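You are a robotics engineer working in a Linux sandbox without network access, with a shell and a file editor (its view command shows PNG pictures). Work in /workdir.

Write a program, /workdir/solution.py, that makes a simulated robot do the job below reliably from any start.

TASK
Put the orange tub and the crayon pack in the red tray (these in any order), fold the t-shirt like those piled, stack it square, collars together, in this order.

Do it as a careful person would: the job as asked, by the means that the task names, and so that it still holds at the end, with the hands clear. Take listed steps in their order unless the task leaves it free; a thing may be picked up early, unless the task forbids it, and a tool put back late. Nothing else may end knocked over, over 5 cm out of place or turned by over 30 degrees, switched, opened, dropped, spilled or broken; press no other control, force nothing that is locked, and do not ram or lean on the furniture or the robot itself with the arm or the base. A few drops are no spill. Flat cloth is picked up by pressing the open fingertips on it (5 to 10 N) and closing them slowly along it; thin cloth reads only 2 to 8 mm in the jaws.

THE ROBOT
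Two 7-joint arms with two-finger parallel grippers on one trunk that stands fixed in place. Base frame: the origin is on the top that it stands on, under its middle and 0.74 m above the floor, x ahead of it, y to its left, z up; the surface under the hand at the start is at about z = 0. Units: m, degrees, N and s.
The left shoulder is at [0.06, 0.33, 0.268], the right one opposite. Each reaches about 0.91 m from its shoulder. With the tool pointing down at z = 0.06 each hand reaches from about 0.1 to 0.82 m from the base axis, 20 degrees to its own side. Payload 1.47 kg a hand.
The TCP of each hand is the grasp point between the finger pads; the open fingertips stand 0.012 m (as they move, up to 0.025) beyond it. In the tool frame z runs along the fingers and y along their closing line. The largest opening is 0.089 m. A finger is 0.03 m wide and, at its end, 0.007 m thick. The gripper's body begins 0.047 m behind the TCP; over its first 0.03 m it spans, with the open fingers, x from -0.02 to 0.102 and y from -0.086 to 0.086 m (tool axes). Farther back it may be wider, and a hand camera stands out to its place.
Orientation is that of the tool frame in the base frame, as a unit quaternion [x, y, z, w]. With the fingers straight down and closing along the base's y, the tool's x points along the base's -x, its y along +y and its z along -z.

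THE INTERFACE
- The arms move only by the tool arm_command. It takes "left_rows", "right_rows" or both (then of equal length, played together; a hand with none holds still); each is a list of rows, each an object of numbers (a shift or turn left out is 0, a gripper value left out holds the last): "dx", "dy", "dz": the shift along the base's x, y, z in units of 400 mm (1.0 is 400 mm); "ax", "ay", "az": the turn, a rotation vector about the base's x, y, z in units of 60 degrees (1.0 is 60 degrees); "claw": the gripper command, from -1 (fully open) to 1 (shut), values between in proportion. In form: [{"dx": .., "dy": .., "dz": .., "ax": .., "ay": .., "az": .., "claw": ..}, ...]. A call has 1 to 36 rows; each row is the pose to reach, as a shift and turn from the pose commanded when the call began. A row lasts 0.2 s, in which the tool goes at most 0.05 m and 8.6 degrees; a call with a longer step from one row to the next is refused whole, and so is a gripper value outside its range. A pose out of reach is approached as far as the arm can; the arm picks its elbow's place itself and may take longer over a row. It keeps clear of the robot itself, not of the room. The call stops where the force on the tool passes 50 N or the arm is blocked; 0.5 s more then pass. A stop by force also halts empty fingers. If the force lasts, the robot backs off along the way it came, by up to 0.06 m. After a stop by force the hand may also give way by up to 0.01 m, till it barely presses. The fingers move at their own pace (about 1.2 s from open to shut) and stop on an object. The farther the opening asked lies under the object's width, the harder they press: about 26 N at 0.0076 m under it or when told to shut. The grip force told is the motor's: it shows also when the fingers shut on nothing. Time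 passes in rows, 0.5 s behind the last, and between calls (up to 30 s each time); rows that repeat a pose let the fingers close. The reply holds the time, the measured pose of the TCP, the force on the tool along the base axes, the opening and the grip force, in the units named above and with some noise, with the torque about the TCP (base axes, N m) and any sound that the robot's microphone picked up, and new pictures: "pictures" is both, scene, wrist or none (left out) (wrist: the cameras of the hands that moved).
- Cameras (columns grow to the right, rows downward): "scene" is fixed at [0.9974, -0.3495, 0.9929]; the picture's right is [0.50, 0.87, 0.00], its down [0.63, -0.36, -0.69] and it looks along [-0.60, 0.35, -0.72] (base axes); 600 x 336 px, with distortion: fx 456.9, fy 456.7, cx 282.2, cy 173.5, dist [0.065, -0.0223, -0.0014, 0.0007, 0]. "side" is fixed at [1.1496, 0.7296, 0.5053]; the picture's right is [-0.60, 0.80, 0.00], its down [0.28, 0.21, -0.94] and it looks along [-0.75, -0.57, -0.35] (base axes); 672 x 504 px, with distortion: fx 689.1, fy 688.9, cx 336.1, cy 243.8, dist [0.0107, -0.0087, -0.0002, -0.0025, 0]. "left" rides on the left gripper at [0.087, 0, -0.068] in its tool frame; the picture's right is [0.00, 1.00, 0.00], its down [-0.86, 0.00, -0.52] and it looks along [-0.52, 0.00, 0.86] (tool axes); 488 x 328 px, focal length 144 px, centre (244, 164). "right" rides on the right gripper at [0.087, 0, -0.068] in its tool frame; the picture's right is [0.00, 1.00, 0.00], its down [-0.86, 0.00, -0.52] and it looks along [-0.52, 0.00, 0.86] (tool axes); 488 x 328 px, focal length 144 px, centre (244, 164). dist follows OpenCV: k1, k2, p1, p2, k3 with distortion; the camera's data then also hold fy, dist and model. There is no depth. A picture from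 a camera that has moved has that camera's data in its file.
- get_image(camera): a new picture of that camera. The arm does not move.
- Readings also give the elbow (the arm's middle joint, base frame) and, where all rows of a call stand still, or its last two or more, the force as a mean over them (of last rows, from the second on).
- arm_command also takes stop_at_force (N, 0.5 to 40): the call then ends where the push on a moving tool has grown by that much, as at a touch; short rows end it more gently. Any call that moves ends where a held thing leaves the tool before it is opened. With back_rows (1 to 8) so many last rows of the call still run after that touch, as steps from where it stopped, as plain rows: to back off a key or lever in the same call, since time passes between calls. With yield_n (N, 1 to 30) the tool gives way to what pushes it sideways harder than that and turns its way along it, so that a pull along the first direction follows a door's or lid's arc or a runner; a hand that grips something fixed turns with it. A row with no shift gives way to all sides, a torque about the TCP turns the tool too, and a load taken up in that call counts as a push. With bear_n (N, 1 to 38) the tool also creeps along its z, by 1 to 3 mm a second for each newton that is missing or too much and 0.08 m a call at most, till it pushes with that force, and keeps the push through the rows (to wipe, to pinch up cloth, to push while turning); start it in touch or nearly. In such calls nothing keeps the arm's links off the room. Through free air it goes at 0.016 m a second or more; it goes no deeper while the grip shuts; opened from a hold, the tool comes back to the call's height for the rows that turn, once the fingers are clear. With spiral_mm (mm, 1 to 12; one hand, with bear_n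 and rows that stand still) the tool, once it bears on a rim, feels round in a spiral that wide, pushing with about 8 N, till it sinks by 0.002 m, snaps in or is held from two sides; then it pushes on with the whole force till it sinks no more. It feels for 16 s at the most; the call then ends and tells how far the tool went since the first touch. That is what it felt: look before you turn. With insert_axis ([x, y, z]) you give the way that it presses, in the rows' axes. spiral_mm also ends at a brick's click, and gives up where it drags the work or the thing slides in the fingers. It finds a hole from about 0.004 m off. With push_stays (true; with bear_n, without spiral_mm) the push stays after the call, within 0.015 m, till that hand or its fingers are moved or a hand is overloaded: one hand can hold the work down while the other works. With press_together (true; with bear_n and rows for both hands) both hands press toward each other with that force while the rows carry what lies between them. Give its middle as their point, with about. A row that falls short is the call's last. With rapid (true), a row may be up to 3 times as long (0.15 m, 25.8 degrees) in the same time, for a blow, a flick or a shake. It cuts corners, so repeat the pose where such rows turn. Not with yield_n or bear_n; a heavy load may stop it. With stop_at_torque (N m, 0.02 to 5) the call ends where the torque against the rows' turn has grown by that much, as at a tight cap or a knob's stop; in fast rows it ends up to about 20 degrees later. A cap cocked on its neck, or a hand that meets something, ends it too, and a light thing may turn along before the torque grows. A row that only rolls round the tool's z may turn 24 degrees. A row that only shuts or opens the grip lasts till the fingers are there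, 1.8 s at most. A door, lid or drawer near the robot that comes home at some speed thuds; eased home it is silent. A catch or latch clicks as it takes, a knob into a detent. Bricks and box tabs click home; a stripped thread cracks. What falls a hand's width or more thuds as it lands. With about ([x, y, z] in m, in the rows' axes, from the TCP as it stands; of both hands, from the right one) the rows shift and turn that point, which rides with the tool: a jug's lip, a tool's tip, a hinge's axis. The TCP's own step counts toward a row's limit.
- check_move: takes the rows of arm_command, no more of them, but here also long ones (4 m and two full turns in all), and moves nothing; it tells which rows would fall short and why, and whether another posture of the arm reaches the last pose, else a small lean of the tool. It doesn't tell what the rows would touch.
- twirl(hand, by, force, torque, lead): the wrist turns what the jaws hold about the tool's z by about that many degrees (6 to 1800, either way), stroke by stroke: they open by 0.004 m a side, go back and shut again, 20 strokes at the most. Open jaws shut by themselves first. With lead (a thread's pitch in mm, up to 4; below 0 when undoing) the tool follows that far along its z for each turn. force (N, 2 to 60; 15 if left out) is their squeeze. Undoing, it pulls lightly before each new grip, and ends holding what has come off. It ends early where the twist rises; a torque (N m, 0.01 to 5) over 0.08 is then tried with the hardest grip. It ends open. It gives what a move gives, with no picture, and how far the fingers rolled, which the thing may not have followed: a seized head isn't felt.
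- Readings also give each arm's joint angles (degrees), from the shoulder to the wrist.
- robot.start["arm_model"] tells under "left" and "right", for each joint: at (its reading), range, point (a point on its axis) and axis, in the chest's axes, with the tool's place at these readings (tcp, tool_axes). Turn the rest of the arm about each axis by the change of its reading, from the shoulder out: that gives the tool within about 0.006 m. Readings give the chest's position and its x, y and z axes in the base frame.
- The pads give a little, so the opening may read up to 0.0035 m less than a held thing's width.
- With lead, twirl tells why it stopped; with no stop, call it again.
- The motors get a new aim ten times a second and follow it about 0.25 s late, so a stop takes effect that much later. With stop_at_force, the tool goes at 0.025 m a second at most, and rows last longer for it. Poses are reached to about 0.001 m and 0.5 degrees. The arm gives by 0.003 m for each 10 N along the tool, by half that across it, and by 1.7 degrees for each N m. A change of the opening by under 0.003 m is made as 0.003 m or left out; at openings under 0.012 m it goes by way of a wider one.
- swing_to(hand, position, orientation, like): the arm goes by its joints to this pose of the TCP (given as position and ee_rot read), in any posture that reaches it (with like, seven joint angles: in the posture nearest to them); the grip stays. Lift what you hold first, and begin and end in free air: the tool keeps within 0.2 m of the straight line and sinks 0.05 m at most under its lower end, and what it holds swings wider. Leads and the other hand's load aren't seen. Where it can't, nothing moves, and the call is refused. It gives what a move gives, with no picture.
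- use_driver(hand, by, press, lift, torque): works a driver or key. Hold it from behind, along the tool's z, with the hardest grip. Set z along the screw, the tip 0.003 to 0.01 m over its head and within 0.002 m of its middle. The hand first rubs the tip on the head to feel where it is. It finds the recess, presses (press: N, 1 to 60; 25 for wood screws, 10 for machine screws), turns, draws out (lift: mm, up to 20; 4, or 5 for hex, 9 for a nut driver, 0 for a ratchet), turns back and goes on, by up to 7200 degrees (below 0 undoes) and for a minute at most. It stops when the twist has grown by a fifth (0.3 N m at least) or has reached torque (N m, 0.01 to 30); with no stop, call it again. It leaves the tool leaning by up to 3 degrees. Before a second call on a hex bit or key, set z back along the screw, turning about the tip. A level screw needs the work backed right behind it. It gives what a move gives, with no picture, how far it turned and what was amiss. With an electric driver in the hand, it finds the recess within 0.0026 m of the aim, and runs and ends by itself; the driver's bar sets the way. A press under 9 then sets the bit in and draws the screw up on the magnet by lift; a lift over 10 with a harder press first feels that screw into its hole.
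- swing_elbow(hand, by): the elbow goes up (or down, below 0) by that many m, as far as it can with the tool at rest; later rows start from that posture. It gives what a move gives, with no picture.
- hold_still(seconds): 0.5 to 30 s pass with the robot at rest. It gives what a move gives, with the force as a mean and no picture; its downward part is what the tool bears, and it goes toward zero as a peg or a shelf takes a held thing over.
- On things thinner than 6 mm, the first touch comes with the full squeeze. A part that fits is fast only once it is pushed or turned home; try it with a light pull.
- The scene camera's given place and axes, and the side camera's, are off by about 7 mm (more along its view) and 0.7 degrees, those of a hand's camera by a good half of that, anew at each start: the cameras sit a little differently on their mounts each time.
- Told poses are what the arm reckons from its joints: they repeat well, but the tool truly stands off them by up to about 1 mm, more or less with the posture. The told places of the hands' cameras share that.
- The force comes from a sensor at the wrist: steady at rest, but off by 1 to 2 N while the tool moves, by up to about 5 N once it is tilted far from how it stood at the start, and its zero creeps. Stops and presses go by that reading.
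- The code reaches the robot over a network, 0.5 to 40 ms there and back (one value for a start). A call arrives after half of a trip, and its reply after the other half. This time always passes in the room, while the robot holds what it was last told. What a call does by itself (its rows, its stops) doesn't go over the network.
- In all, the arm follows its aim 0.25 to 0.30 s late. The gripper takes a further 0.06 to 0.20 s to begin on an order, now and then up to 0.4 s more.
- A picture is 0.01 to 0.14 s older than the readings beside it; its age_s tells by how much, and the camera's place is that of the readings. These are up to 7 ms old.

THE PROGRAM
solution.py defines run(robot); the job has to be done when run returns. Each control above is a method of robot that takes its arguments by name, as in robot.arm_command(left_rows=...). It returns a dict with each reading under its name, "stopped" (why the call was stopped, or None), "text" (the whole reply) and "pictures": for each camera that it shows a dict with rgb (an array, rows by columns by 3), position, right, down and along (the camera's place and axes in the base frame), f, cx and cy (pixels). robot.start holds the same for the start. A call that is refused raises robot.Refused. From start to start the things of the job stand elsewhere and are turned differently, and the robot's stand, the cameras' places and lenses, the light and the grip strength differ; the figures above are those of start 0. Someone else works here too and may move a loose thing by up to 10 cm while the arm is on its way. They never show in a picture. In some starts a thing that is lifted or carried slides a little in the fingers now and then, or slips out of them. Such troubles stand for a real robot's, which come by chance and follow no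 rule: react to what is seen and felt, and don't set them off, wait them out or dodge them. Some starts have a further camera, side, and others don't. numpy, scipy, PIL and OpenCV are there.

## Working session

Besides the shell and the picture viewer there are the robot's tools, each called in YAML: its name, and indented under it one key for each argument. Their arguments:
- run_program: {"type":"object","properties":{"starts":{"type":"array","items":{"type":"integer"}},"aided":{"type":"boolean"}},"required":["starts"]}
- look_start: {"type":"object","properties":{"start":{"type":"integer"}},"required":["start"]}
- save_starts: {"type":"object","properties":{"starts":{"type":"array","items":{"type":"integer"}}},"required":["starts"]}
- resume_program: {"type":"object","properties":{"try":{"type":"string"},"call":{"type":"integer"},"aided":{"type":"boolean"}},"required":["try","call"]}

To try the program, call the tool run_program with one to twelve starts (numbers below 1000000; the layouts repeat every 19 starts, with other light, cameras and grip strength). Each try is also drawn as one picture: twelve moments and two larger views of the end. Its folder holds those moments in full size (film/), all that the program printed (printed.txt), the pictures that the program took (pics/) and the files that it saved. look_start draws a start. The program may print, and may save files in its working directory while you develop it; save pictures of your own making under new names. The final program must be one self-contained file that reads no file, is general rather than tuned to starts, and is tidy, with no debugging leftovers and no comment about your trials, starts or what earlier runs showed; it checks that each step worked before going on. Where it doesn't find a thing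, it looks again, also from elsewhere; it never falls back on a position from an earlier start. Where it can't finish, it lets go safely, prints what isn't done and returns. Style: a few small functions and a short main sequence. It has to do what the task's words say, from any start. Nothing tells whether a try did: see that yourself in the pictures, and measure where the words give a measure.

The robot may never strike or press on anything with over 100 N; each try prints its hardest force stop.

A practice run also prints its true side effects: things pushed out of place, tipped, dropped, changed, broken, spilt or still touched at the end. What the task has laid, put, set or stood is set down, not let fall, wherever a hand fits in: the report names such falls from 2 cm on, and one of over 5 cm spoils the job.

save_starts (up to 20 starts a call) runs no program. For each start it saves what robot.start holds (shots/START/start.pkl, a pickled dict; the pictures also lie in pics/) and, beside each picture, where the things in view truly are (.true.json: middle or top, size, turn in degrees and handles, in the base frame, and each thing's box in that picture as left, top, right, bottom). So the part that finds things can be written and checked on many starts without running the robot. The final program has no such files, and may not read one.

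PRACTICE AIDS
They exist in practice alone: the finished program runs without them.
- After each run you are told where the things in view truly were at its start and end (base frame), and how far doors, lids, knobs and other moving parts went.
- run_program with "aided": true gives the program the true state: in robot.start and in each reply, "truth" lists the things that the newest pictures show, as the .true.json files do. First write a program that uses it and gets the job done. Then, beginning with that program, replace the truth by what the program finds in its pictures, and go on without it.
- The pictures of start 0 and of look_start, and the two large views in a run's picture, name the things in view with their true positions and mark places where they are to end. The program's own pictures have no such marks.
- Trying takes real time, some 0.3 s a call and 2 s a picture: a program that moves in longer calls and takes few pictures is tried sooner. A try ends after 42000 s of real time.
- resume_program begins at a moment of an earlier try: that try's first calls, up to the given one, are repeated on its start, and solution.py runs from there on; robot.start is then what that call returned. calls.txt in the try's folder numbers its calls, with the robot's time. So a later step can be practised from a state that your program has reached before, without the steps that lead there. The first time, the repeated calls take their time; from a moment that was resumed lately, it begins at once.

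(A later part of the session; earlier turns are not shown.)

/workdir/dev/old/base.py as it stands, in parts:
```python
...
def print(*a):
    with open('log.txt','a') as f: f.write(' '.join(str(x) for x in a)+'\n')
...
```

run_program:
  starts: [69,70,71,72,73,74,75,76,77,78,79,80]

```text
start 69: the program ran to its end; ended at 194 s after 128 calls; force stops 0; side effects: none; picture: runs/032_start69/film.png
truly, at the start (base frame, m): orange tub middle [0.305, 0.022, 0.021], turned -84.0 degrees; odds tray top [0.156, 0.085, 0.004], turned 135.0 degrees; crayon pack middle [0.261, -0.091, 0.011], turned 120.0 degrees; blue t-shirt middle [0.452, 0.308, 0.002], its own corners (two of the hem, then the upper outer ends) [[0.5, 0.027, 0.002], [0.733, 0.264, 0.002], [0.547, 0.568, 0.003], [0.193, 0.208, 0.003]], the middle of its top edge [0.307, 0.45, 0.002], 100% lying open; red tray middle [0.156, 0.085, 0.015], turned 135.0 degrees
truly, at the end (base frame, m): orange tub middle [0.119, 0.118, 0.025], turned -85.0 degrees; odds tray top [0.156, 0.086, 0.004], turned 135.0 degrees; crayon pack middle [0.18, 0.055, 0.015], turned 134.0 degrees; blue t-shirt middle [0.811, 0.572, 0.052], its own corners (two of the hem, then the upper outer ends) [[0.713, 0.588, 0.043], [0.729, 0.629, 0.043], [0.771, 0.537, 0.052], [0.79, 0.625, 0.043]], the middle of its top edge [0.708, 0.618, 0.049], 29% lying open; folded blue t-shirt middle [0.807, 0.567, 0.031], turned 71.0 degrees; folded blue t-shirt middle [0.799, 0.577, 0.01], turned 69.0 degrees; red tray middle [0.156, 0.086, 0.015], turned 135.0 degrees

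start 70: the program ran to its end; ended at 190 s after 123 calls; force stops 0; side effects: none; picture: runs/032_start70/film.png
truly, at the start (base frame, m): orange tub middle [0.197, -0.147, 0.021], turned 19.0 degrees; odds tray top [0.156, 0.085, 0.004], turned 135.0 degrees; crayon pack middle [0.304, -0.073, 0.011], turned -173.0 degrees; blue t-shirt middle [0.446, 0.309, 0.002], its own corners (two of the hem, then the upper outer ends) [[0.491, 0.028, 0.002], [0.727, 0.262, 0.002], [0.544, 0.568, 0.003], [0.186, 0.213, 0.003]], the middle of its top edge [0.303, 0.453, 0.002], 100% lying open
truly, at the end (base frame, m): orange tub middle [0.123, 0.117, 0.025], turned 19.0 degrees; odds tray top [0.156, 0.085, 0.004], turned 135.0 degrees; crayon pack middle [0.181, 0.059, 0.015], turned 136.0 degrees; blue t-shirt middle [0.8, 0.5, 0.052], its own corners (two of the hem, then the upper outer ends) [[0.724, 0.549, 0.044], [0.745, 0.575, 0.043], [0.753, 0.477, 0.056], [0.798, 0.56, 0.043]], the middle of its top edge [0.716, 0.578, 0.043], 29% lying open; red tray middle [0.156, 0.085, 0.015], turned 135.0 degrees

start 71: the program ran to its end; ended at 193 s after 124 calls; force stops 0; side effects: none; picture: runs/032_start71/film.png
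truly, at the start (base frame, m): orange tub middle [0.338, 0.065, 0.021], turned 19.0 degrees; odds tray top [0.156, 0.085, 0.004], turned 135.0 degrees; crayon pack middle [0.236, -0.082, 0.011], turned 170.0 degrees; blue t-shirt middle [0.452, 0.326, 0.002], its own corners (two of the hem, then the upper outer ends) [[0.498, 0.045, 0.002], [0.733, 0.28, 0.002], [0.549, 0.586, 0.003], [0.192, 0.229, 0.003]], the middle of its top edge [0.308, 0.47, 0.002], 100% lying open; red tray middle [0.156, 0.085, 0.015], turned 135.0 degrees; folded blue t-shirt middle [0.733, 0.599, 0.031], turned 49.0 degrees; folded blue t-shirt middle [0.727, 0.612, 0.01], turned 47.0 degrees
truly, at the end (base frame, m): orange tub middle [0.123, 0.116, 0.025], turned 20.0 degrees; odds tray top [0.156, 0.086, 0.004], turned 135.0 degrees; crayon pack middle [0.18, 0.059, 0.015], turned 135.0 degrees; blue t-shirt middle [0.742, 0.596, 0.053], its own corners (two of the hem, then the upper outer ends) [[0.673, 0.638, 0.043], [0.683, 0.677, 0.043], [0.696, 0.576, 0.059], [0.745, 0.651, 0.043]], the middle of its top edge [0.658, 0.675, 0.043], 29% lying open; folded blue t-shirt middle [0.729, 0.599, 0.031], turned 49.0 degrees; folded blue t-shirt middle [0.722, 0.61, 0.01], turned 47.0 degrees; red tray middle [0.156, 0.086, 0.015], turned 135.0 degrees

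start 72: the program ran to its end; ended at 201 s after 123 calls; force stops 0; side effects: none; picture: runs/032_start72/film.png
truly, at the start (base frame, m): orange tub middle [0.449, -0.013, 0.021], turned 57.0 degrees; odds tray top [0.156, 0.085, 0.004], turned 135.0 degrees; crayon pack middle [0.273, -0.136, 0.011], turned -156.0 degrees; blue t-shirt middle [0.452, 0.326, 0.002], its own corners (two of the hem, then the upper outer ends) [[0.498, 0.045, 0.002], [0.733, 0.28, 0.002], [0.549, 0.586, 0.003], [0.192, 0.229, 0.003]], the middle of its top edge [0.308, 0.47, 0.002], 100% lying open; folded blue t-shirt middle [0.78, 0.567, 0.031], turned 28.0 degrees
truly, at the end (base frame, m): orange tub middle [0.126, 0.116, 0.025], turned 54.0 degrees; odds tray top [0.156, 0.086, 0.004], turned 135.0 degrees; crayon pack middle [0.182, 0.057, 0.015], turned 134.0 degrees; blue t-shirt middle [0.791, 0.562, 0.052], its own corners (two of the hem, then the upper outer ends) [[0.734, 0.638, 0.043], [0.771, 0.655, 0.043], [0.737, 0.562, 0.051], [0.82, 0.609, 0.043]], the middle of its top edge [0.74, 0.665, 0.044], 29% lying open; folded blue t-shirt middle [0.788, 0.564, 0.031], turned 27.0 degrees; folded blue t-shirt middle [0.787, 0.576, 0.01], turned 26.0 degrees; red tray middle [0.156, 0.086, 0.015], turned 135.0 degrees

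start 73: the program ran to its end; ended at 189 s after 123 calls; force stops 0; side effects: none; picture: runs/032_start73/film.png
truly, at the start (base frame, m): orange tub middle [0.386, 0.076, 0.021], turned 36.0 degrees; odds tray top [0.156, 0.085, 0.004], turned 135.0 degrees; crayon pack middle [0.228, -0.122, 0.011], turned -128.0 degrees; blue t-shirt middle [0.452, 0.326, 0.002], its own corners (two of the hem, then the upper outer ends) [[0.498, 0.045, 0.002], [0.733, 0.28, 0.002], [0.549, 0.586, 0.003], [0.192, 0.229, 0.003]], the middle of its top edge [0.308, 0.47, 0.002], 100% lying open; folded blue t-shirt middle [0.749, 0.577, 0.031], turned 37.0 degrees; folded blue t-shirt middle [0.753, 0.594, 0.01], turned 34.0 degrees; red tray middle [0.156, 0.085, 0.015], turned 135.0 degrees
truly, at the end (base frame, m): orange tub middle [0.125, 0.116, 0.025], turned 36.0 degrees; odds tray top [0.156, 0.086, 0.004], turned 135.0 degrees; crayon pack middle [0.181, 0.057, 0.015], turned -45.0 degrees; blue t-shirt middle [0.765, 0.576, 0.052], its own corners (two of the hem, then the upper outer ends) [[0.71, 0.641, 0.043], [0.732, 0.669, 0.045], [0.711, 0.573, 0.051], [0.781, 0.625, 0.043]], the middle of its top edge [0.701, 0.67, 0.043], 29% lying open; red tray middle [0.156, 0.086, 0.015], turned 135.0 degrees

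start 74: the program ran to its end; ended at 194 s after 123 calls; force stops 0; side effects: none; picture: runs/032_start74/film.png
truly, at the start (base frame, m): orange tub middle [0.256, 0.156, 0.021], turned -165.0 degrees; odds tray top [0.156, 0.085, 0.004], turned 135.0 degrees; crayon pack middle [0.345, 0.087, 0.011], turned 51.0 degrees; blue t-shirt middle [0.452, 0.326, 0.002], its own corners (two of the hem, then the upper outer ends) [[0.498, 0.045, 0.002], [0.733, 0.28, 0.002], [0.549, 0.586, 0.003], [0.192, 0.229, 0.003]], the middle of its top edge [0.308, 0.47, 0.002], 100% lying open; red tray middle [0.156, 0.085, 0.015], turned 135.0 degrees
truly, at the end (base frame, m): orange tub middle [0.126, 0.118, 0.025], turned 149.0 degrees; odds tray top [0.156, 0.086, 0.004], turned 135.0 degrees; crayon pack middle [0.181, 0.06, 0.015], turned 135.0 degrees; blue t-shirt middle [0.784, 0.536, 0.053], its own corners (two of the hem, then the upper outer ends) [[0.702, 0.564, 0.043], [0.697, 0.591, 0.043], [0.745, 0.499, 0.051], [0.77, 0.595, 0.043]], the middle of its top edge [0.679, 0.577, 0.043], 28% lying open; red tray middle [0.156, 0.086, 0.015], turned 135.0 degrees

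start 75: the program ran to its end; ended at 185 s after 123 calls; force stops 0; side effects: none; picture: runs/032_start75/film.png
truly, at the start (base frame, m): orange tub middle [0.229, -0.148, 0.021], turned 130.0 degrees; odds tray top [0.156, 0.085, 0.004], turned 135.0 degrees; crayon pack middle [0.348, 0.038, 0.011], turned -62.0 degrees; blue t-shirt middle [0.452, 0.326, 0.002], its own corners (two of the hem, then the upper outer ends) [[0.498, 0.045, 0.002], [0.733, 0.28, 0.002], [0.549, 0.586, 0.003], [0.192, 0.229, 0.003]], the middle of its top edge [0.308, 0.47, 0.002], 100% lying open; folded blue t-shirt middle [0.733, 0.574, 0.031], turned 42.0 degrees; folded blue t-shirt middle [0.735, 0.589, 0.01], turned 39.0 degrees; red tray middle [0.156, 0.085, 0.015], turned 135.0 degrees
truly, at the end (base frame, m): orange tub middle [0.123, 0.113, 0.025], turned 130.0 degrees; odds tray top [0.156, 0.085, 0.004], turned 135.0 degrees; crayon pack middle [0.182, 0.057, 0.015], turned -45.0 degrees; blue t-shirt middle [0.745, 0.572, 0.052], its own corners (two of the hem, then the upper outer ends) [[0.682, 0.632, 0.043], [0.697, 0.66, 0.043], [0.692, 0.557, 0.051], [0.76, 0.63, 0.043]], the middle of its top edge [0.672, 0.661, 0.044], 29% lying open; folded blue t-shirt middle [0.731, 0.579, 0.031], turned 41.0 degrees; folded blue t-shirt middle [0.73, 0.593, 0.01], turned 40.0 degrees; red tray middle [0.156, 0.085, 0.015], turned 135.0 degrees

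start 76: the program ran to its end; ended at 190 s after 123 calls; force stops 0; side effects: none; picture: runs/032_start76/film.png
truly, at the start (base frame, m): orange tub middle [0.47, 0.014, 0.021], turned 41.0 degrees; odds tray top [0.156, 0.085, 0.004], turned 135.0 degrees; crayon pack middle [0.232, -0.11, 0.011], turned -89.0 degrees; blue t-shirt middle [0.452, 0.326, 0.002], its own corners (two of the hem, then the upper outer ends) [[0.498, 0.045, 0.002], [0.733, 0.28, 0.002], [0.549, 0.586, 0.003], [0.192, 0.229, 0.003]], the middle of its top edge [0.308, 0.47, 0.002], 100% lying open; folded blue t-shirt middle [0.728, 0.637, 0.031], turned 49.0 degrees; red tray middle [0.156, 0.085, 0.015], turned 135.0 degrees; folded blue t-shirt middle [0.722, 0.65, 0.01], turned 46.0 degrees
truly, at the end (base frame, m): orange tub middle [0.122, 0.116, 0.025], turned 41.0 degrees; odds tray top [0.156, 0.086, 0.004], turned 135.0 degrees; crayon pack middle [0.179, 0.057, 0.015], turned -45.0 degrees; blue t-shirt middle [0.736, 0.627, 0.052], its own corners (two of the hem, then the upper outer ends) [[0.663, 0.677, 0.043], [0.675, 0.713, 0.043], [0.684, 0.611, 0.051], [0.747, 0.667, 0.043]], the middle of its top edge [0.652, 0.705, 0.045], 29% lying open; folded blue t-shirt middle [0.731, 0.635, 0.031], turned 49.0 degrees; folded blue t-shirt middle [0.721, 0.647, 0.01], turned 47.0 degrees; red tray middle [0.156, 0.086, 0.015], turned 135.0 degrees

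start 77: the program ran to its end; ended at 222 s after 140 calls; force stops 0; side effects: none; picture: runs/032_start77/film.png
truly, at the start (base frame, m): orange tub middle [0.369, 0.062, 0.021], turned -66.0 degrees; odds tray top [0.156, 0.085, 0.004], turned 135.0 degrees; crayon pack middle [0.093, -0.078, 0.011], turned -64.0 degrees; blue t-shirt middle [0.452, 0.326, 0.002], its own corners (two of the hem, then the upper outer ends) [[0.498, 0.045, 0.002], [0.733, 0.28, 0.002], [0.549, 0.586, 0.003], [0.192, 0.229, 0.003]], the middle of its top edge [0.308, 0.47, 0.002], 100% lying open; red tray middle [0.156, 0.085, 0.015], turned 135.0 degrees
truly, at the end (base frame, m): orange tub middle [0.123, 0.116, 0.025], turned -66.0 degrees; odds tray top [0.156, 0.086, 0.004], turned 135.0 degrees; crayon pack middle [0.18, 0.058, 0.015], turned -45.0 degrees; blue t-shirt middle [0.791, 0.519, 0.052], its own corners (two of the hem, then the upper outer ends) [[0.749, 0.602, 0.043], [0.794, 0.597, 0.044], [0.737, 0.532, 0.052], [0.813, 0.569, 0.043]], the middle of its top edge [0.776, 0.633, 0.041], 30% lying open; red tray middle [0.156, 0.086, 0.015], turned 135.0 degrees

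start 78: the program ran to its end; ended at 212 s after 133 calls; force stops 0; side effects: none; picture: runs/032_start78/film.png
truly, at the start (base frame, m): orange tub middle [0.344, -0.029, 0.021], turned 140.0 degrees; odds tray top [0.156, 0.085, 0.004], turned 135.0 degrees; crayon pack middle [0.134, -0.064, 0.011], turned -87.0 degrees; blue t-shirt middle [0.44, 0.292, 0.002], its own corners (two of the hem, then the upper outer ends) [[0.49, 0.011, 0.002], [0.722, 0.249, 0.002], [0.535, 0.553, 0.003], [0.182, 0.192, 0.003]], the middle of its top edge [0.295, 0.434, 0.002], 100% lying open; folded blue t-shirt middle [0.759, 0.508, 0.031], turned 38.0 degrees; folded blue t-shirt middle [0.763, 0.525, 0.01], turned 35.0 degrees; red tray middle [0.156, 0.085, 0.015], turned 135.0 degrees
truly, at the end (base frame, m): orange tub middle [0.123, 0.118, 0.025], turned 139.0 degrees; odds tray top [0.156, 0.086, 0.004], turned 135.0 degrees; crayon pack middle [0.181, 0.06, 0.015], turned -45.0 degrees; blue t-shirt middle [0.767, 0.509, 0.052], its own corners (two of the hem, then the upper outer ends) [[0.692, 0.572, 0.043], [0.728, 0.588, 0.043], [0.716, 0.494, 0.051], [0.778, 0.562, 0.043]], the middle of its top edge [0.7, 0.602, 0.046], 29% lying open; red tray middle [0.156, 0.086, 0.015], turned 135.0 degrees

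start 79: the program ran to its end; ended at 197 s after 123 calls; force stops 0; side effects: none; picture: runs/032_start79/film.png
truly, at the start (base frame, m): orange tub middle [0.316, 0.031, 0.021], turned -147.0 degrees; odds tray top [0.156, 0.085, 0.004], turned 135.0 degrees; crayon pack middle [0.261, -0.139, 0.011], turned 136.0 degrees; blue t-shirt middle [0.419, 0.307, 0.002], its own corners (two of the hem, then the upper outer ends) [[0.454, 0.023, 0.002], [0.699, 0.249, 0.002], [0.527, 0.562, 0.002], [0.156, 0.22, 0.003]], the middle of its top edge [0.282, 0.456, 0.002], 100% lying open; red tray middle [0.156, 0.085, 0.015], turned 135.0 degrees; folded blue t-shirt middle [0.773, 0.546, 0.031], turned 24.0 degrees
truly, at the end (base frame, m): orange tub middle [0.117, 0.118, 0.025], turned -146.0 degrees; odds tray top [0.156, 0.085, 0.004], turned 135.0 degrees; crayon pack middle [0.178, 0.057, 0.015], turned 135.0 degrees; blue t-shirt middle [0.786, 0.536, 0.052], its own corners (two of the hem, then the upper outer ends) [[0.732, 0.614, 0.043], [0.775, 0.637, 0.043], [0.733, 0.541, 0.051], [0.812, 0.574, 0.043]], the middle of its top edge [0.745, 0.644, 0.045], 29% lying open; red tray middle [0.156, 0.085, 0.015], turned 135.0 degrees

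start 80: the program ran to its end; ended at 198 s after 128 calls; force stops 0; side effects: none; picture: runs/032_start80/film.png
truly, at the start (base frame, m): orange tub middle [0.258, -0.052, 0.021], turned 13.0 degrees; odds tray top [0.156, 0.085, 0.004], turned 135.0 degrees; crayon pack middle [0.137, -0.093, 0.011], turned 145.0 degrees; blue t-shirt middle [0.42, 0.321, 0.002], its own corners (two of the hem, then the upper outer ends) [[0.474, 0.041, 0.002], [0.702, 0.283, 0.002], [0.51, 0.583, 0.003], [0.163, 0.216, 0.003]], the middle of its top edge [0.272, 0.46, 0.002], 100% lying open; red tray middle [0.156, 0.085, 0.015], turned 135.0 degrees
truly, at the end (base frame, m): orange tub middle [0.124, 0.116, 0.025], turned 9.0 degrees; odds tray top [0.156, 0.086, 0.004], turned 135.0 degrees; crayon pack middle [0.178, 0.062, 0.015], turned 135.0 degrees; blue t-shirt middle [0.787, 0.536, 0.053], its own corners (two of the hem, then the upper outer ends) [[0.703, 0.57, 0.043], [0.714, 0.603, 0.043], [0.746, 0.505, 0.051], [0.781, 0.589, 0.043]], the middle of its top edge [0.689, 0.594, 0.045], 29% lying open; folded blue t-shirt middle [0.774, 0.538, 0.031], turned 60.0 degrees; folded blue t-shirt middle [0.764, 0.546, 0.01], turned 59.0 degrees; red tray middle [0.156, 0.086, 0.015], turned 135.0 degrees
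```

```bash
cd /workdir; cp solution.py dev/old/solution_032.py; for d in runs/032_*; do echo -n "$d: "; cat $d/printed.txt; echo; done; python3 tools/fres.py 032
```

```text
runs/032_start69: 
runs/032_start70: 
runs/032_start71: 
runs/032_start72: 
runs/032_start73: 
runs/032_start74: 
runs/032_start75: 
runs/032_start76: 
runs/032_start77: 
runs/032_start78: 
runs/032_start79: 
runs/032_start80: 
  69 pile [180. 217.] stack u  -90  104 v -113  122 size [194. 235.] | end size [196. 239.] home off 10 mm -2 deg pics 4 3
  70 pile [181. 217.] stack u  -89  102 v -115  117 size [191. 233.] | end size [193. 236.] home off 8 mm -1 deg pics 4 3
  71 pile [180. 217.] stack u  -94   97 v -117  113 size [191. 230.] | end size [192. 233.] home off 3 mm -1 deg pics 4 3
  72 pile [181. 218.] stack u  -93   99 v -106  122 size [192. 229.] | end size [194. 231.] home off 7 mm -1 deg pics 4 3
  73 pile [181. 218.] stack u  -92  101 v -110  118 size [193. 228.] | end size [196. 228.] home off 12 mm -2 deg pics 4 3
  74 pile [179. 217.] stack u  -90   95 v -108  117 size [185. 225.] | end size [187. 230.] home off 5 mm -0 deg pics 4 3
  75 pile [180. 217.] stack u  -87  100 v -121  112 size [187. 234.] | end size [189. 233.] home off 7 mm -0 deg pics 4 3
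  76 pile [180. 216.] stack u -101   93 v -111  116 size [194. 227.] | end size [198. 232.] home off 3 mm -1 deg pics 4 3
  77 pile [179. 216.] stack u  -94  100 v -111  118 size [194. 229.] | end size [196. 230.] home off 3 mm -3 deg pics 5 3
  78 pile [180. 216.] stack u  -95   98 v -112  119 size [193. 231.] | end size [194. 236.] home off 7 mm 2 deg pics 5 3
  79 pile [180. 219.] stack u  -97   99 v -114  115 size [196. 229.] | end size [199. 230.] home off 8 mm -2 deg pics 4 3
  80 pile [180. 217.] stack u  -93   99 v -115  113 size [193. 227.] | end size [192. 232.] home off 4 mm 1 deg pics 4 3
```

View /workdir/out/a.png

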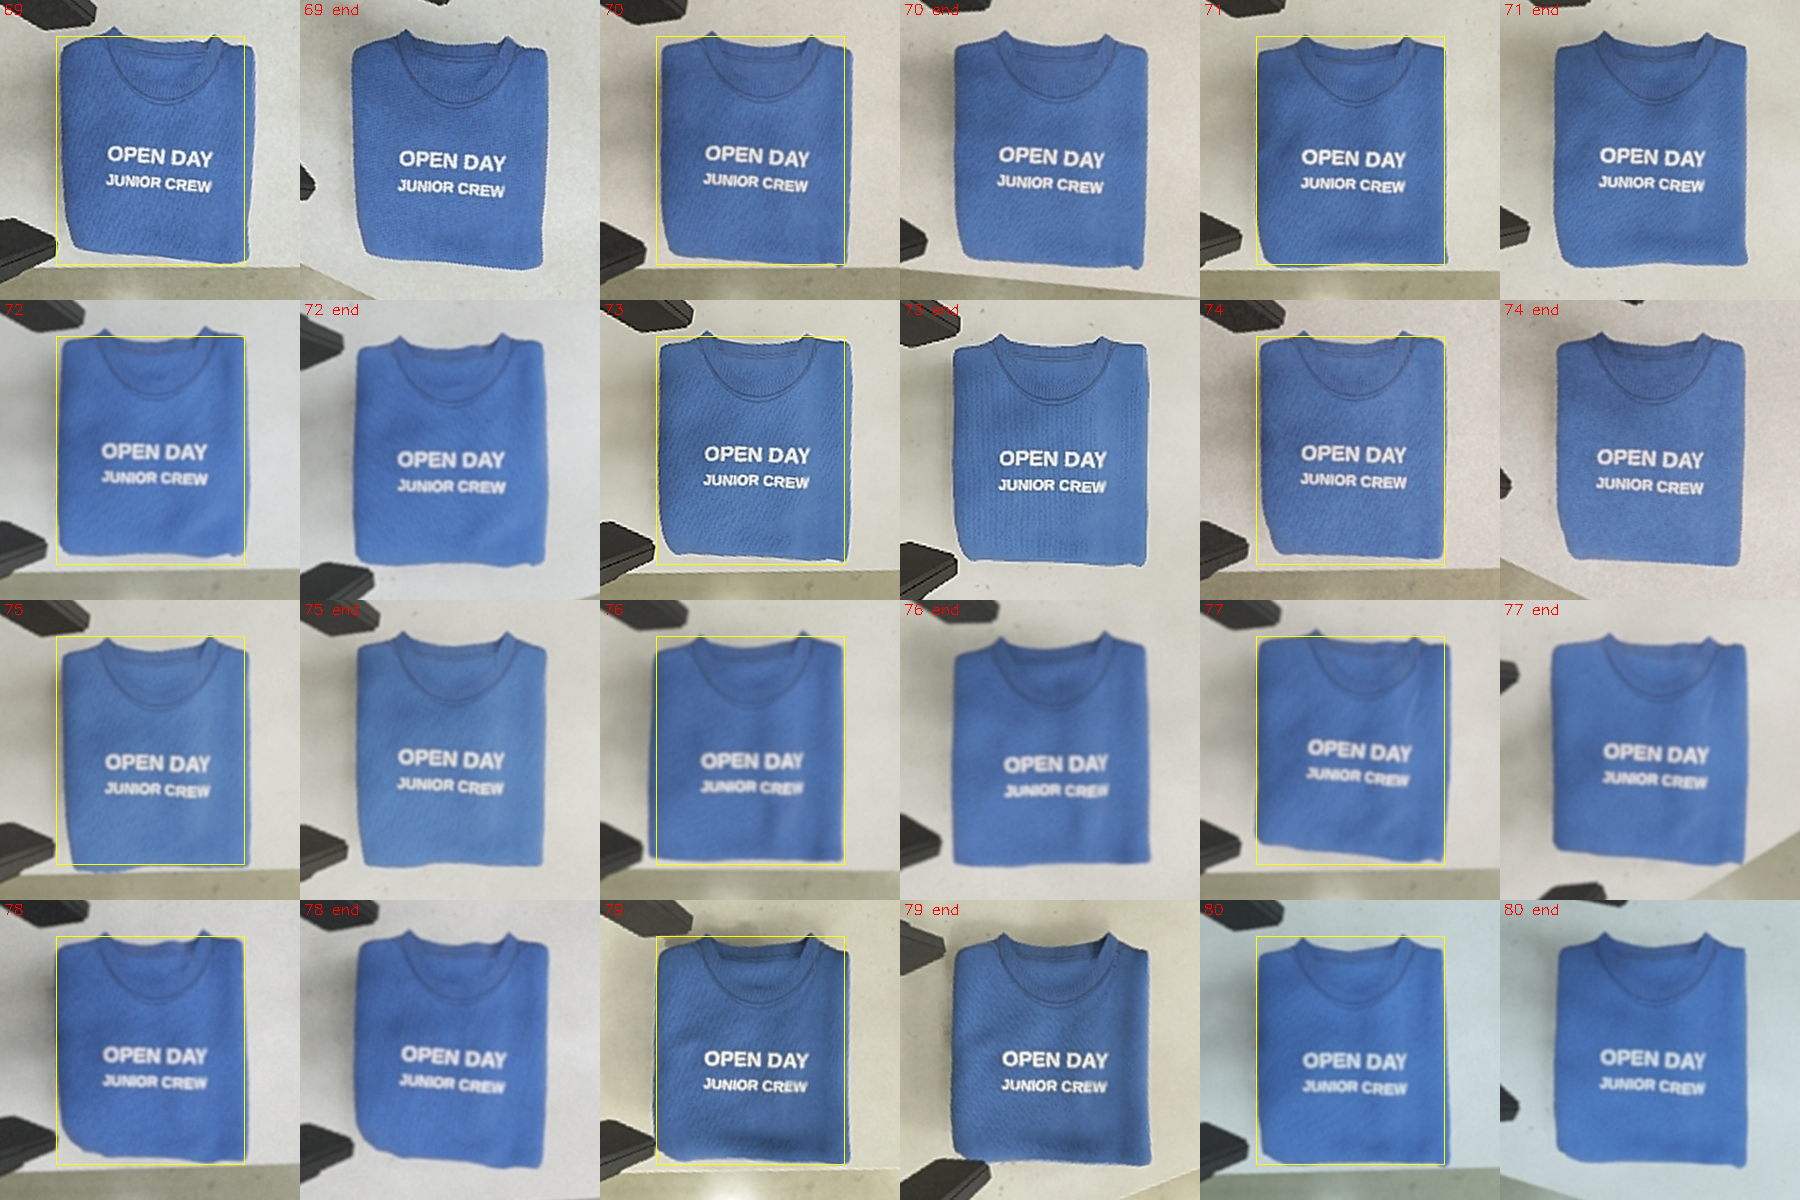

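View /workdir/runs/032_start77/film.png

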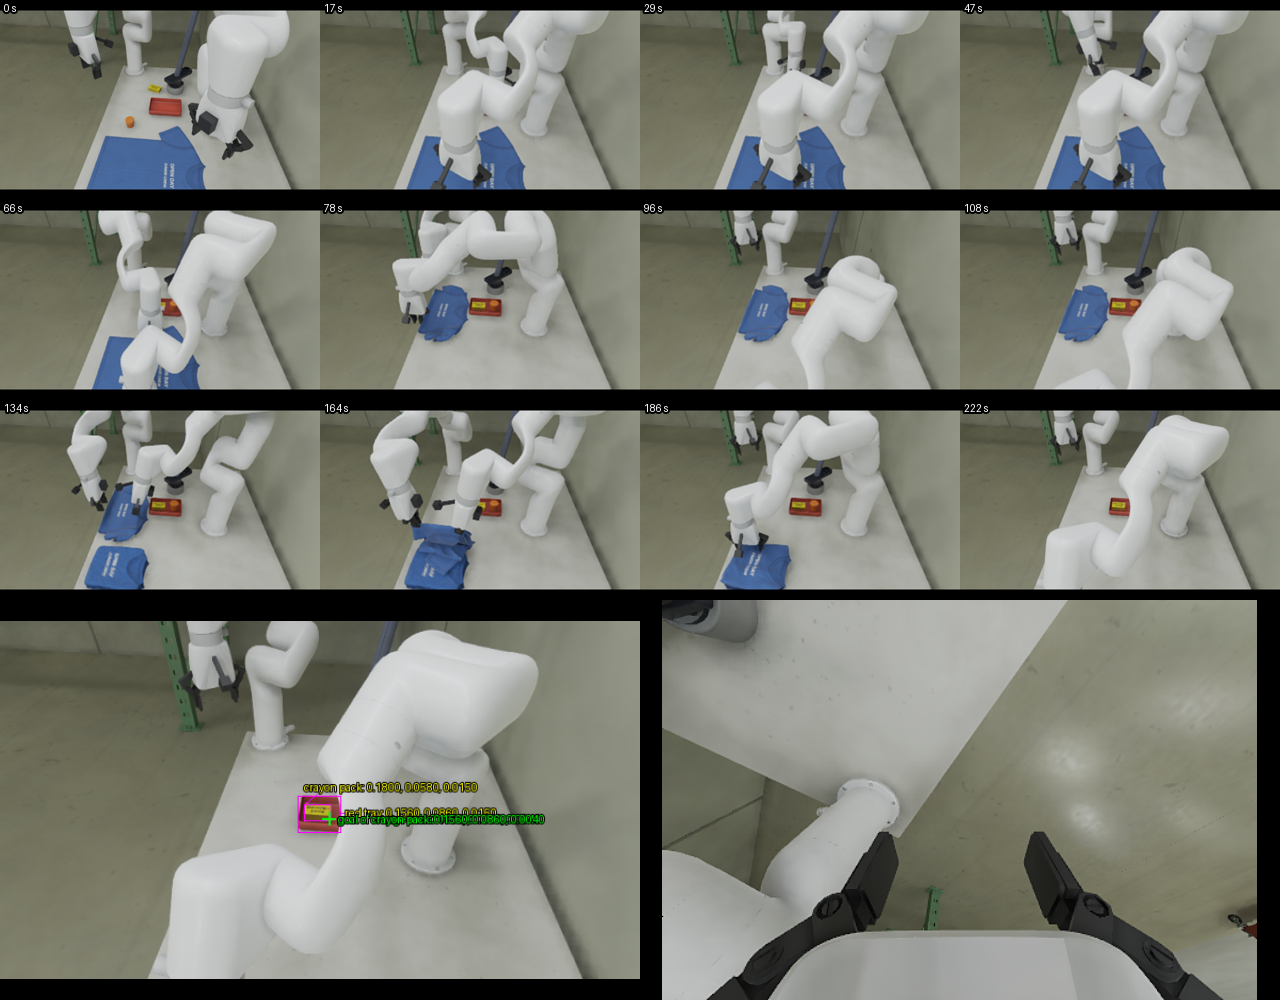

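```bash
cd /workdir && cat > tools/seq.py <<'E'
# seq.py RUN : compact call sequences (a=arm_command s=swing_to i=image c=check_move), to spot retries
import sys,glob
for d in sorted(glob.glob(f'/workdir/runs/{sys.argv[1]}_*'),key=lambda d:int(d.split('start')[-1])):
    ks=[l.split()[3] for l in open(d+'/calls.txt') if len(l.split())>3]
    print(d.split('start')[-1].rjust(4),''.join({'arm_command':'.','swing_to':'s','get_image':'I','check_move':'c'}.get(k,'?') for k in ks))
E
python3 tools/seq.py 032
```

```text
  69 ss.Ic.Ic.I.......Ic.Ic.I.......I..s.Is.I..........s.I..s.I..s.I........s.I.s.Is.I.................s...........s.I..s.Is......s.I
  70 ss.Ic.Ic.I.......Ic.Ic.I.......I..s.Is.I..........s.I..s.I..s.I........s.I.s.Is.I............s...........s.I..s.Is......s.I
  71 ss.Ic.Ic.I.......Ic.Ic.I.......I..s.Is.I..........s.I..s.I..s.I........s.I.s.Is.I.............s...........s.I..s.Is......s.I
  72 ss.Ic.Ic.I.......Ic.Ic.I.......I..s.Is.I..........s.I..s.I..s.I........s.I.s.Is.I............s...........s.I..s.Is......s.I
  73 ss.Ic.Ic.I.......Ic.Ic.I.......I..s.Is.I..........s.I..s.I..s.I........s.I.s.Is.I............s...........s.I..s.Is......s.I
  74 ss.Ic.Ic.I.......Ic.Ic.I.......I..s.Is.I..........s.I..s.I..s.I........s.I.s.Is.I............s...........s.I..s.Is......s.I
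  75 ss.Ic.Ic.I.......Ic.Ic.I.......I..s.Is.I..........s.I..s.I..s.I........s.I.s.Is.I............s...........s.I..s.Is......s.I
  76 ss.Ic.Ic.I.......Ic.Ic.I.......I..s.Is.I..........s.I..s.I..s.I........s.I.s.Is.I............s...........s.I..s.Is......s.I
  77 ss.Ic.Ic.I.......Ic.Ic.I.......I..s.Is.I..........s.I..s.I..s.I.......s.I........s.I.s.Is.I...................s...........s.I..s.Is......s.I
  78 ss.Ic.Ic.I.......Ic.Ic.I.......I..s.Is.I..........s.I..s.I..s.I.......s.I........s.I.s.Is.I............s...........s.I..s.Is......s.I
  79 ss.Ic.Ic.I.......Ic.Ic.I.......I..s.Is.I..........s.I..s.I..s.I........s.I.s.Is.I............s...........s.I..s.Is......s.I
  80 ss.Ic.Ic.Ic.I.......Ic.Ic.I.......I..s.Is.I...........s.I..s.I..s.I........s.I.s.Is.I.............s...........s.I..s.Is......s.I
```

run_program:
  starts: [81,82,83,84,85,86,87,1003,20417,31337,555555,987654]

```text
start 81: the program ran to its end; ended at 197 s after 124 calls; force stops 0; side effects: none; picture: runs/033_start81/film.png
truly, at the start (base frame, m): orange tub middle [0.314, 0.127, 0.021], turned 100.0 degrees; odds tray top [0.156, 0.085, 0.004], turned 135.0 degrees; crayon pack middle [0.254, -0.128, 0.011], turned 96.0 degrees; blue t-shirt middle [0.452, 0.326, 0.002], its own corners (two of the hem, then the upper outer ends) [[0.498, 0.045, 0.002], [0.733, 0.28, 0.002], [0.549, 0.586, 0.003], [0.192, 0.229, 0.003]], the middle of its top edge [0.308, 0.47, 0.002], 100% lying open; folded blue t-shirt middle [0.75, 0.562, 0.031], turned 54.0 degrees; folded blue t-shirt middle [0.74, 0.572, 0.01], turned 52.0 degrees; red tray middle [0.156, 0.085, 0.015], turned 135.0 degrees
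truly, at the end (base frame, m): orange tub middle [0.124, 0.114, 0.025], turned 99.0 degrees; odds tray top [0.156, 0.086, 0.004], turned 135.0 degrees; crayon pack middle [0.18, 0.057, 0.015], turned 135.0 degrees; blue t-shirt middle [0.766, 0.564, 0.052], its own corners (two of the hem, then the upper outer ends) [[0.683, 0.606, 0.043], [0.696, 0.628, 0.043], [0.718, 0.536, 0.051], [0.773, 0.613, 0.043]], the middle of its top edge [0.674, 0.634, 0.045], 28% lying open; folded blue t-shirt middle [0.756, 0.562, 0.031], turned 54.0 degrees; folded blue t-shirt middle [0.745, 0.57, 0.01], turned 53.0 degrees; red tray middle [0.156, 0.086, 0.015], turned 135.0 degrees

start 82: the program ran to its end; ended at 191 s after 123 calls; force stops 0; side effects: none; picture: runs/033_start82/film.png
truly, at the start (base frame, m): orange tub middle [0.282, 0.012, 0.021], turned 17.0 degrees; odds tray top [0.156, 0.085, 0.004], turned 135.0 degrees; crayon pack middle [0.42, 0.053, 0.011], turned -31.0 degrees; blue t-shirt middle [0.452, 0.326, 0.002], its own corners (two of the hem, then the upper outer ends) [[0.498, 0.045, 0.002], [0.733, 0.28, 0.002], [0.549, 0.586, 0.003], [0.192, 0.229, 0.003]], the middle of its top edge [0.308, 0.47, 0.002], 100% lying open; red tray middle [0.156, 0.085, 0.015], turned 135.0 degrees
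truly, at the end (base frame, m): orange tub middle [0.126, 0.115, 0.025], turned 17.0 degrees; odds tray top [0.156, 0.086, 0.004], turned 135.0 degrees; crayon pack middle [0.183, 0.059, 0.015], turned -44.0 degrees; blue t-shirt middle [0.732, 0.633, 0.052], its own corners (two of the hem, then the upper outer ends) [[0.651, 0.685, 0.043], [0.684, 0.714, 0.043], [0.681, 0.616, 0.051], [0.738, 0.689, 0.043]], the middle of its top edge [0.654, 0.717, 0.046], 30% lying open; red tray middle [0.156, 0.086, 0.015], turned 135.0 degrees

start 83: the program ran to its end; ended at 192 s after 125 calls; force stops 0; side effects: none; picture: runs/033_start83/film.png
truly, at the start (base frame, m): orange tub middle [0.294, -0.102, 0.021], turned -87.0 degrees; odds tray top [0.156, 0.085, 0.004], turned 135.0 degrees; crayon pack middle [0.355, -0.007, 0.011], turned 173.0 degrees; blue t-shirt middle [0.428, 0.323, 0.002], its own corners (two of the hem, then the upper outer ends) [[0.471, 0.041, 0.002], [0.709, 0.274, 0.002], [0.528, 0.582, 0.003], [0.167, 0.229, 0.003]], the middle of its top edge [0.286, 0.468, 0.002], 100% lying open
truly, at the end (base frame, m): orange tub middle [0.121, 0.119, 0.025], turned -87.0 degrees; odds tray top [0.156, 0.085, 0.004], turned 135.0 degrees; crayon pack middle [0.181, 0.059, 0.015], turned 135.0 degrees; blue t-shirt middle [0.801, 0.504, 0.052], its own corners (two of the hem, then the upper outer ends) [[0.73, 0.561, 0.043], [0.767, 0.59, 0.043], [0.748, 0.494, 0.052], [0.815, 0.558, 0.043]], the middle of its top edge [0.721, 0.583, 0.043], 29% lying open; red tray middle [0.156, 0.085, 0.015], turned 135.0 degrees

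start 84: the program ran to its end; ended at 211 s after 134 calls; force stops 0; side effects: none; picture: runs/033_start84/film.png
truly, at the start (base frame, m): orange tub middle [0.401, 0.014, 0.021], turned -92.0 degrees; odds tray top [0.156, 0.085, 0.004], turned 135.0 degrees; crayon pack middle [0.309, -0.066, 0.011], turned -31.0 degrees; blue t-shirt middle [0.452, 0.326, 0.002], its own corners (two of the hem, then the upper outer ends) [[0.498, 0.045, 0.002], [0.733, 0.28, 0.002], [0.549, 0.586, 0.003], [0.192, 0.229, 0.003]], the middle of its top edge [0.308, 0.47, 0.002], 100% lying open; red tray middle [0.156, 0.085, 0.015], turned 135.0 degrees
truly, at the end (base frame, m): orange tub middle [0.123, 0.117, 0.025], turned -92.0 degrees; odds tray top [0.156, 0.086, 0.004], turned 135.0 degrees; crayon pack middle [0.182, 0.057, 0.015], turned -45.0 degrees; blue t-shirt middle [0.812, 0.535, 0.052], its own corners (two of the hem, then the upper outer ends) [[0.736, 0.561, 0.043], [0.74, 0.6, 0.043], [0.771, 0.504, 0.051], [0.796, 0.587, 0.043]], the middle of its top edge [0.709, 0.592, 0.043], 30% lying open; folded blue t-shirt middle [0.806, 0.538, 0.031], turned 63.0 degrees; folded blue t-shirt middle [0.795, 0.547, 0.01], turned 62.0 degrees; red tray middle [0.156, 0.086, 0.015], turned 135.0 degrees

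start 85: the program ran to its end; ended at 204 s after 124 calls; force stops 0; side effects: none; picture: runs/033_start85/film.png
truly, at the start (base frame, m): orange tub middle [0.425, -0.014, 0.021], turned 84.0 degrees; odds tray top [0.156, 0.085, 0.004], turned 135.0 degrees; crayon pack middle [0.122, -0.103, 0.011], turned 119.0 degrees; blue t-shirt middle [0.455, 0.283, 0.002], its own corners (two of the hem, then the upper outer ends) [[0.504, 0.002, 0.002], [0.737, 0.24, 0.002], [0.55, 0.543, 0.003], [0.197, 0.183, 0.003]], the middle of its top edge [0.31, 0.425, 0.002], 100% lying open; red tray middle [0.156, 0.085, 0.015], turned 135.0 degrees; folded blue t-shirt middle [0.71, 0.609, 0.031], turned 25.0 degrees
truly, at the end (base frame, m): orange tub middle [0.124, 0.116, 0.025], turned 85.0 degrees; odds tray top [0.156, 0.086, 0.004], turned 135.0 degrees; crayon pack middle [0.18, 0.059, 0.015], turned 135.0 degrees; blue t-shirt middle [0.717, 0.604, 0.053], its own corners (two of the hem, then the upper outer ends) [[0.676, 0.684, 0.043], [0.693, 0.7, 0.043], [0.662, 0.603, 0.051], [0.745, 0.66, 0.043]], the middle of its top edge [0.669, 0.708, 0.046], 28% lying open; folded blue t-shirt middle [0.711, 0.609, 0.031], turned 25.0 degrees; folded blue t-shirt middle [0.711, 0.618, 0.01], turned 24.0 degrees; red tray middle [0.156, 0.086, 0.015], turned 135.0 degrees

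start 86: the program ran to its end; ended at 200 s after 123 calls; force stops 0; side effects: none; picture: runs/033_start86/film.png
truly, at the start (base frame, m): orange tub middle [0.356, -0.005, 0.021], turned -144.0 degrees; odds tray top [0.156, 0.085, 0.004], turned 135.0 degrees; crayon pack middle [0.257, -0.129, 0.011], turned 19.0 degrees; blue t-shirt middle [0.456, 0.276, 0.002], its own corners (two of the hem, then the upper outer ends) [[0.505, -0.005, 0.002], [0.738, 0.232, 0.002], [0.552, 0.536, 0.003], [0.198, 0.176, 0.003]], the middle of its top edge [0.312, 0.418, 0.002], 100% lying open; folded blue t-shirt middle [0.789, 0.558, 0.031], turned 70.0 degrees; red tray middle [0.156, 0.085, 0.015], turned 135.0 degrees
truly, at the end (base frame, m): orange tub middle [0.123, 0.122, 0.025], turned -144.0 degrees; odds tray top [0.156, 0.086, 0.004], turned 135.0 degrees; crayon pack middle [0.183, 0.06, 0.015], turned -46.0 degrees; blue t-shirt middle [0.799, 0.562, 0.052], its own corners (two of the hem, then the upper outer ends) [[0.719, 0.581, 0.043], [0.721, 0.614, 0.043], [0.746, 0.539, 0.051], [0.8, 0.624, 0.043]], the middle of its top edge [0.684, 0.588, 0.043], 29% lying open; folded blue t-shirt middle [0.79, 0.557, 0.031], turned 69.0 degrees; folded blue t-shirt middle [0.785, 0.568, 0.01], turned 68.0 degrees; red tray middle [0.156, 0.086, 0.015], turned 135.0 degrees

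start 87: the program ran to its end; ended at 188 s after 124 calls; force stops 0; side effects: none; picture: runs/033_start87/film.png
truly, at the start (base frame, m): orange tub middle [0.248, 0.146, 0.021], turned -84.0 degrees; odds tray top [0.156, 0.085, 0.004], turned 135.0 degrees; crayon pack middle [0.305, 0.015, 0.011], turned -71.0 degrees; blue t-shirt middle [0.452, 0.326, 0.002], its own corners (two of the hem, then the upper outer ends) [[0.498, 0.045, 0.002], [0.733, 0.28, 0.002], [0.549, 0.586, 0.003], [0.192, 0.229, 0.003]], the middle of its top edge [0.308, 0.47, 0.002], 100% lying open
truly, at the end (base frame, m): orange tub middle [0.122, 0.117, 0.025], turned -9.0 degrees; odds tray top [0.156, 0.085, 0.004], turned 135.0 degrees; crayon pack middle [0.182, 0.058, 0.015], turned -45.0 degrees; blue t-shirt middle [0.767, 0.598, 0.052], its own corners (two of the hem, then the upper outer ends) [[0.701, 0.659, 0.043], [0.72, 0.684, 0.043], [0.719, 0.581, 0.051], [0.778, 0.651, 0.043]], the middle of its top edge [0.693, 0.688, 0.043], 29% lying open; folded blue t-shirt middle [0.761, 0.6, 0.031], turned 41.0 degrees; folded blue t-shirt middle [0.759, 0.614, 0.01], turned 40.0 degrees; red tray middle [0.156, 0.085, 0.015], turned 135.0 degrees

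start 1003: the program ran to its end; ended at 206 s after 123 calls; force stops 0; side effects: none; picture: runs/033_start1003/film.png
truly, at the start (base frame, m): orange tub middle [0.449, -0.013, 0.021], turned 57.0 degrees; odds tray top [0.156, 0.085, 0.004], turned 135.0 degrees; crayon pack middle [0.273, -0.136, 0.011], turned -156.0 degrees; blue t-shirt middle [0.452, 0.326, 0.002], its own corners (two of the hem, then the upper outer ends) [[0.498, 0.045, 0.002], [0.733, 0.28, 0.002], [0.549, 0.586, 0.003], [0.192, 0.229, 0.003]], the middle of its top edge [0.308, 0.47, 0.002], 100% lying open; red tray middle [0.156, 0.085, 0.015], turned 135.0 degrees
truly, at the end (base frame, m): orange tub middle [0.128, 0.121, 0.025], turned 56.0 degrees; odds tray top [0.156, 0.086, 0.004], turned 135.0 degrees; crayon pack middle [0.184, 0.06, 0.015], turned 135.0 degrees; blue t-shirt middle [0.784, 0.559, 0.052], its own corners (two of the hem, then the upper outer ends) [[0.737, 0.631, 0.043], [0.765, 0.662, 0.043], [0.732, 0.564, 0.051], [0.811, 0.602, 0.043]], the middle of its top edge [0.733, 0.66, 0.047], 29% lying open; folded blue t-shirt middle [0.783, 0.562, 0.031], turned 28.0 degrees; folded blue t-shirt middle [0.782, 0.574, 0.01], turned 26.0 degrees; red tray middle [0.156, 0.086, 0.015], turned 135.0 degrees

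start 20417: the program ran to its end; ended at 203 s after 134 calls; force stops 0; side effects: none; picture: runs/033_start20417/film.png
truly, at the start (base frame, m): orange tub middle [0.248, 0.146, 0.021], turned -84.0 degrees; odds tray top [0.156, 0.085, 0.004], turned 135.0 degrees; crayon pack middle [0.305, 0.015, 0.011], turned -71.0 degrees; blue t-shirt middle [0.452, 0.326, 0.002], its own corners (two of the hem, then the upper outer ends) [[0.498, 0.045, 0.002], [0.733, 0.28, 0.002], [0.549, 0.586, 0.003], [0.192, 0.229, 0.003]], the middle of its top edge [0.308, 0.47, 0.002], 100% lying open; red tray middle [0.156, 0.085, 0.015], turned 135.0 degrees
truly, at the end (base frame, m): orange tub middle [0.118, 0.12, 0.025], turned -158.0 degrees; odds tray top [0.156, 0.086, 0.004], turned 135.0 degrees; crayon pack middle [0.181, 0.059, 0.015], turned -45.0 degrees; blue t-shirt middle [0.772, 0.599, 0.053], its own corners (two of the hem, then the upper outer ends) [[0.711, 0.658, 0.043], [0.725, 0.687, 0.043], [0.72, 0.585, 0.051], [0.785, 0.653, 0.043]], the middle of its top edge [0.7, 0.69, 0.046], 29% lying open; red tray middle [0.156, 0.086, 0.015], turned 135.0 degrees

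start 31337: the program ran to its end; ended at 187 s after 126 calls; force stops 0; side effects: none; picture: runs/033_start31337/film.png
truly, at the start (base frame, m): orange tub middle [0.282, 0.012, 0.021], turned 17.0 degrees; odds tray top [0.156, 0.085, 0.004], turned 135.0 degrees; crayon pack middle [0.42, 0.053, 0.011], turned -31.0 degrees; blue t-shirt middle [0.452, 0.326, 0.002], its own corners (two of the hem, then the upper outer ends) [[0.498, 0.045, 0.002], [0.733, 0.28, 0.002], [0.549, 0.586, 0.003], [0.192, 0.229, 0.003]], the middle of its top edge [0.308, 0.47, 0.002], 100% lying open; red tray middle [0.156, 0.085, 0.015], turned 135.0 degrees
truly, at the end (base frame, m): orange tub middle [0.125, 0.118, 0.025], turned 16.0 degrees; odds tray top [0.156, 0.086, 0.004], turned 135.0 degrees; crayon pack middle [0.181, 0.059, 0.015], turned -46.0 degrees; blue t-shirt middle [0.737, 0.636, 0.053], its own corners (two of the hem, then the upper outer ends) [[0.659, 0.689, 0.043], [0.68, 0.714, 0.043], [0.689, 0.616, 0.051], [0.743, 0.689, 0.043]], the middle of its top edge [0.657, 0.715, 0.043], 29% lying open; folded blue t-shirt middle [0.726, 0.636, 0.031], turned 48.0 degrees; folded blue t-shirt middle [0.71, 0.638, 0.01], turned 50.0 degrees; red tray middle [0.156, 0.086, 0.015], turned 135.0 degrees

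start 555555: the program ran to its end; ended at 191 s after 129 calls; force stops 0; side effects: crayon pack was let fall 3 cm into its place; picture: runs/033_start555555/film.png
truly, at the start (base frame, m): orange tub middle [0.338, 0.065, 0.021], turned 19.0 degrees; odds tray top [0.156, 0.085, 0.004], turned 135.0 degrees; crayon pack middle [0.236, -0.082, 0.011], turned 170.0 degrees; blue t-shirt middle [0.452, 0.326, 0.002], its own corners (two of the hem, then the upper outer ends) [[0.498, 0.045, 0.002], [0.733, 0.28, 0.002], [0.549, 0.586, 0.003], [0.192, 0.229, 0.003]], the middle of its top edge [0.308, 0.47, 0.002], 100% lying open; red tray middle [0.156, 0.085, 0.015], turned 135.0 degrees; folded blue t-shirt middle [0.733, 0.599, 0.031], turned 49.0 degrees
truly, at the end (base frame, m): orange tub middle [0.125, 0.116, 0.025], turned 18.0 degrees; odds tray top [0.156, 0.085, 0.004], turned 135.0 degrees; crayon pack middle [0.189, 0.035, 0.03], turned 137.0 degrees; blue t-shirt middle [0.745, 0.602, 0.053], its own corners (two of the hem, then the upper outer ends) [[0.673, 0.642, 0.043], [0.699, 0.668, 0.044], [0.694, 0.581, 0.052], [0.755, 0.645, 0.043]], the middle of its top edge [0.657, 0.676, 0.043], 29% lying open; red tray middle [0.156, 0.085, 0.015], turned 135.0 degrees

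start 987654: the program ran to its end; ended at 201 s after 125 calls; force stops 0; side effects: none; picture: runs/033_start987654/film.png
truly, at the start (base frame, m): orange tub middle [0.449, -0.013, 0.021], turned 57.0 degrees; odds tray top [0.156, 0.085, 0.004], turned 135.0 degrees; crayon pack middle [0.273, -0.136, 0.011], turned -156.0 degrees; blue t-shirt middle [0.452, 0.326, 0.002], its own corners (two of the hem, then the upper outer ends) [[0.498, 0.045, 0.002], [0.733, 0.28, 0.002], [0.549, 0.586, 0.003], [0.192, 0.229, 0.003]], the middle of its top edge [0.308, 0.47, 0.002], 100% lying open; red tray middle [0.156, 0.085, 0.015], turned 135.0 degrees
truly, at the end (base frame, m): orange tub middle [0.125, 0.115, 0.025], turned 56.0 degrees; odds tray top [0.156, 0.085, 0.004], turned 135.0 degrees; crayon pack middle [0.181, 0.059, 0.015], turned 134.0 degrees; blue t-shirt middle [0.785, 0.562, 0.052], its own corners (two of the hem, then the upper outer ends) [[0.73, 0.634, 0.043], [0.763, 0.657, 0.045], [0.733, 0.562, 0.054], [0.803, 0.611, 0.043]], the middle of its top edge [0.735, 0.665, 0.043], 29% lying open; red tray middle [0.156, 0.085, 0.015], turned 135.0 degrees
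```

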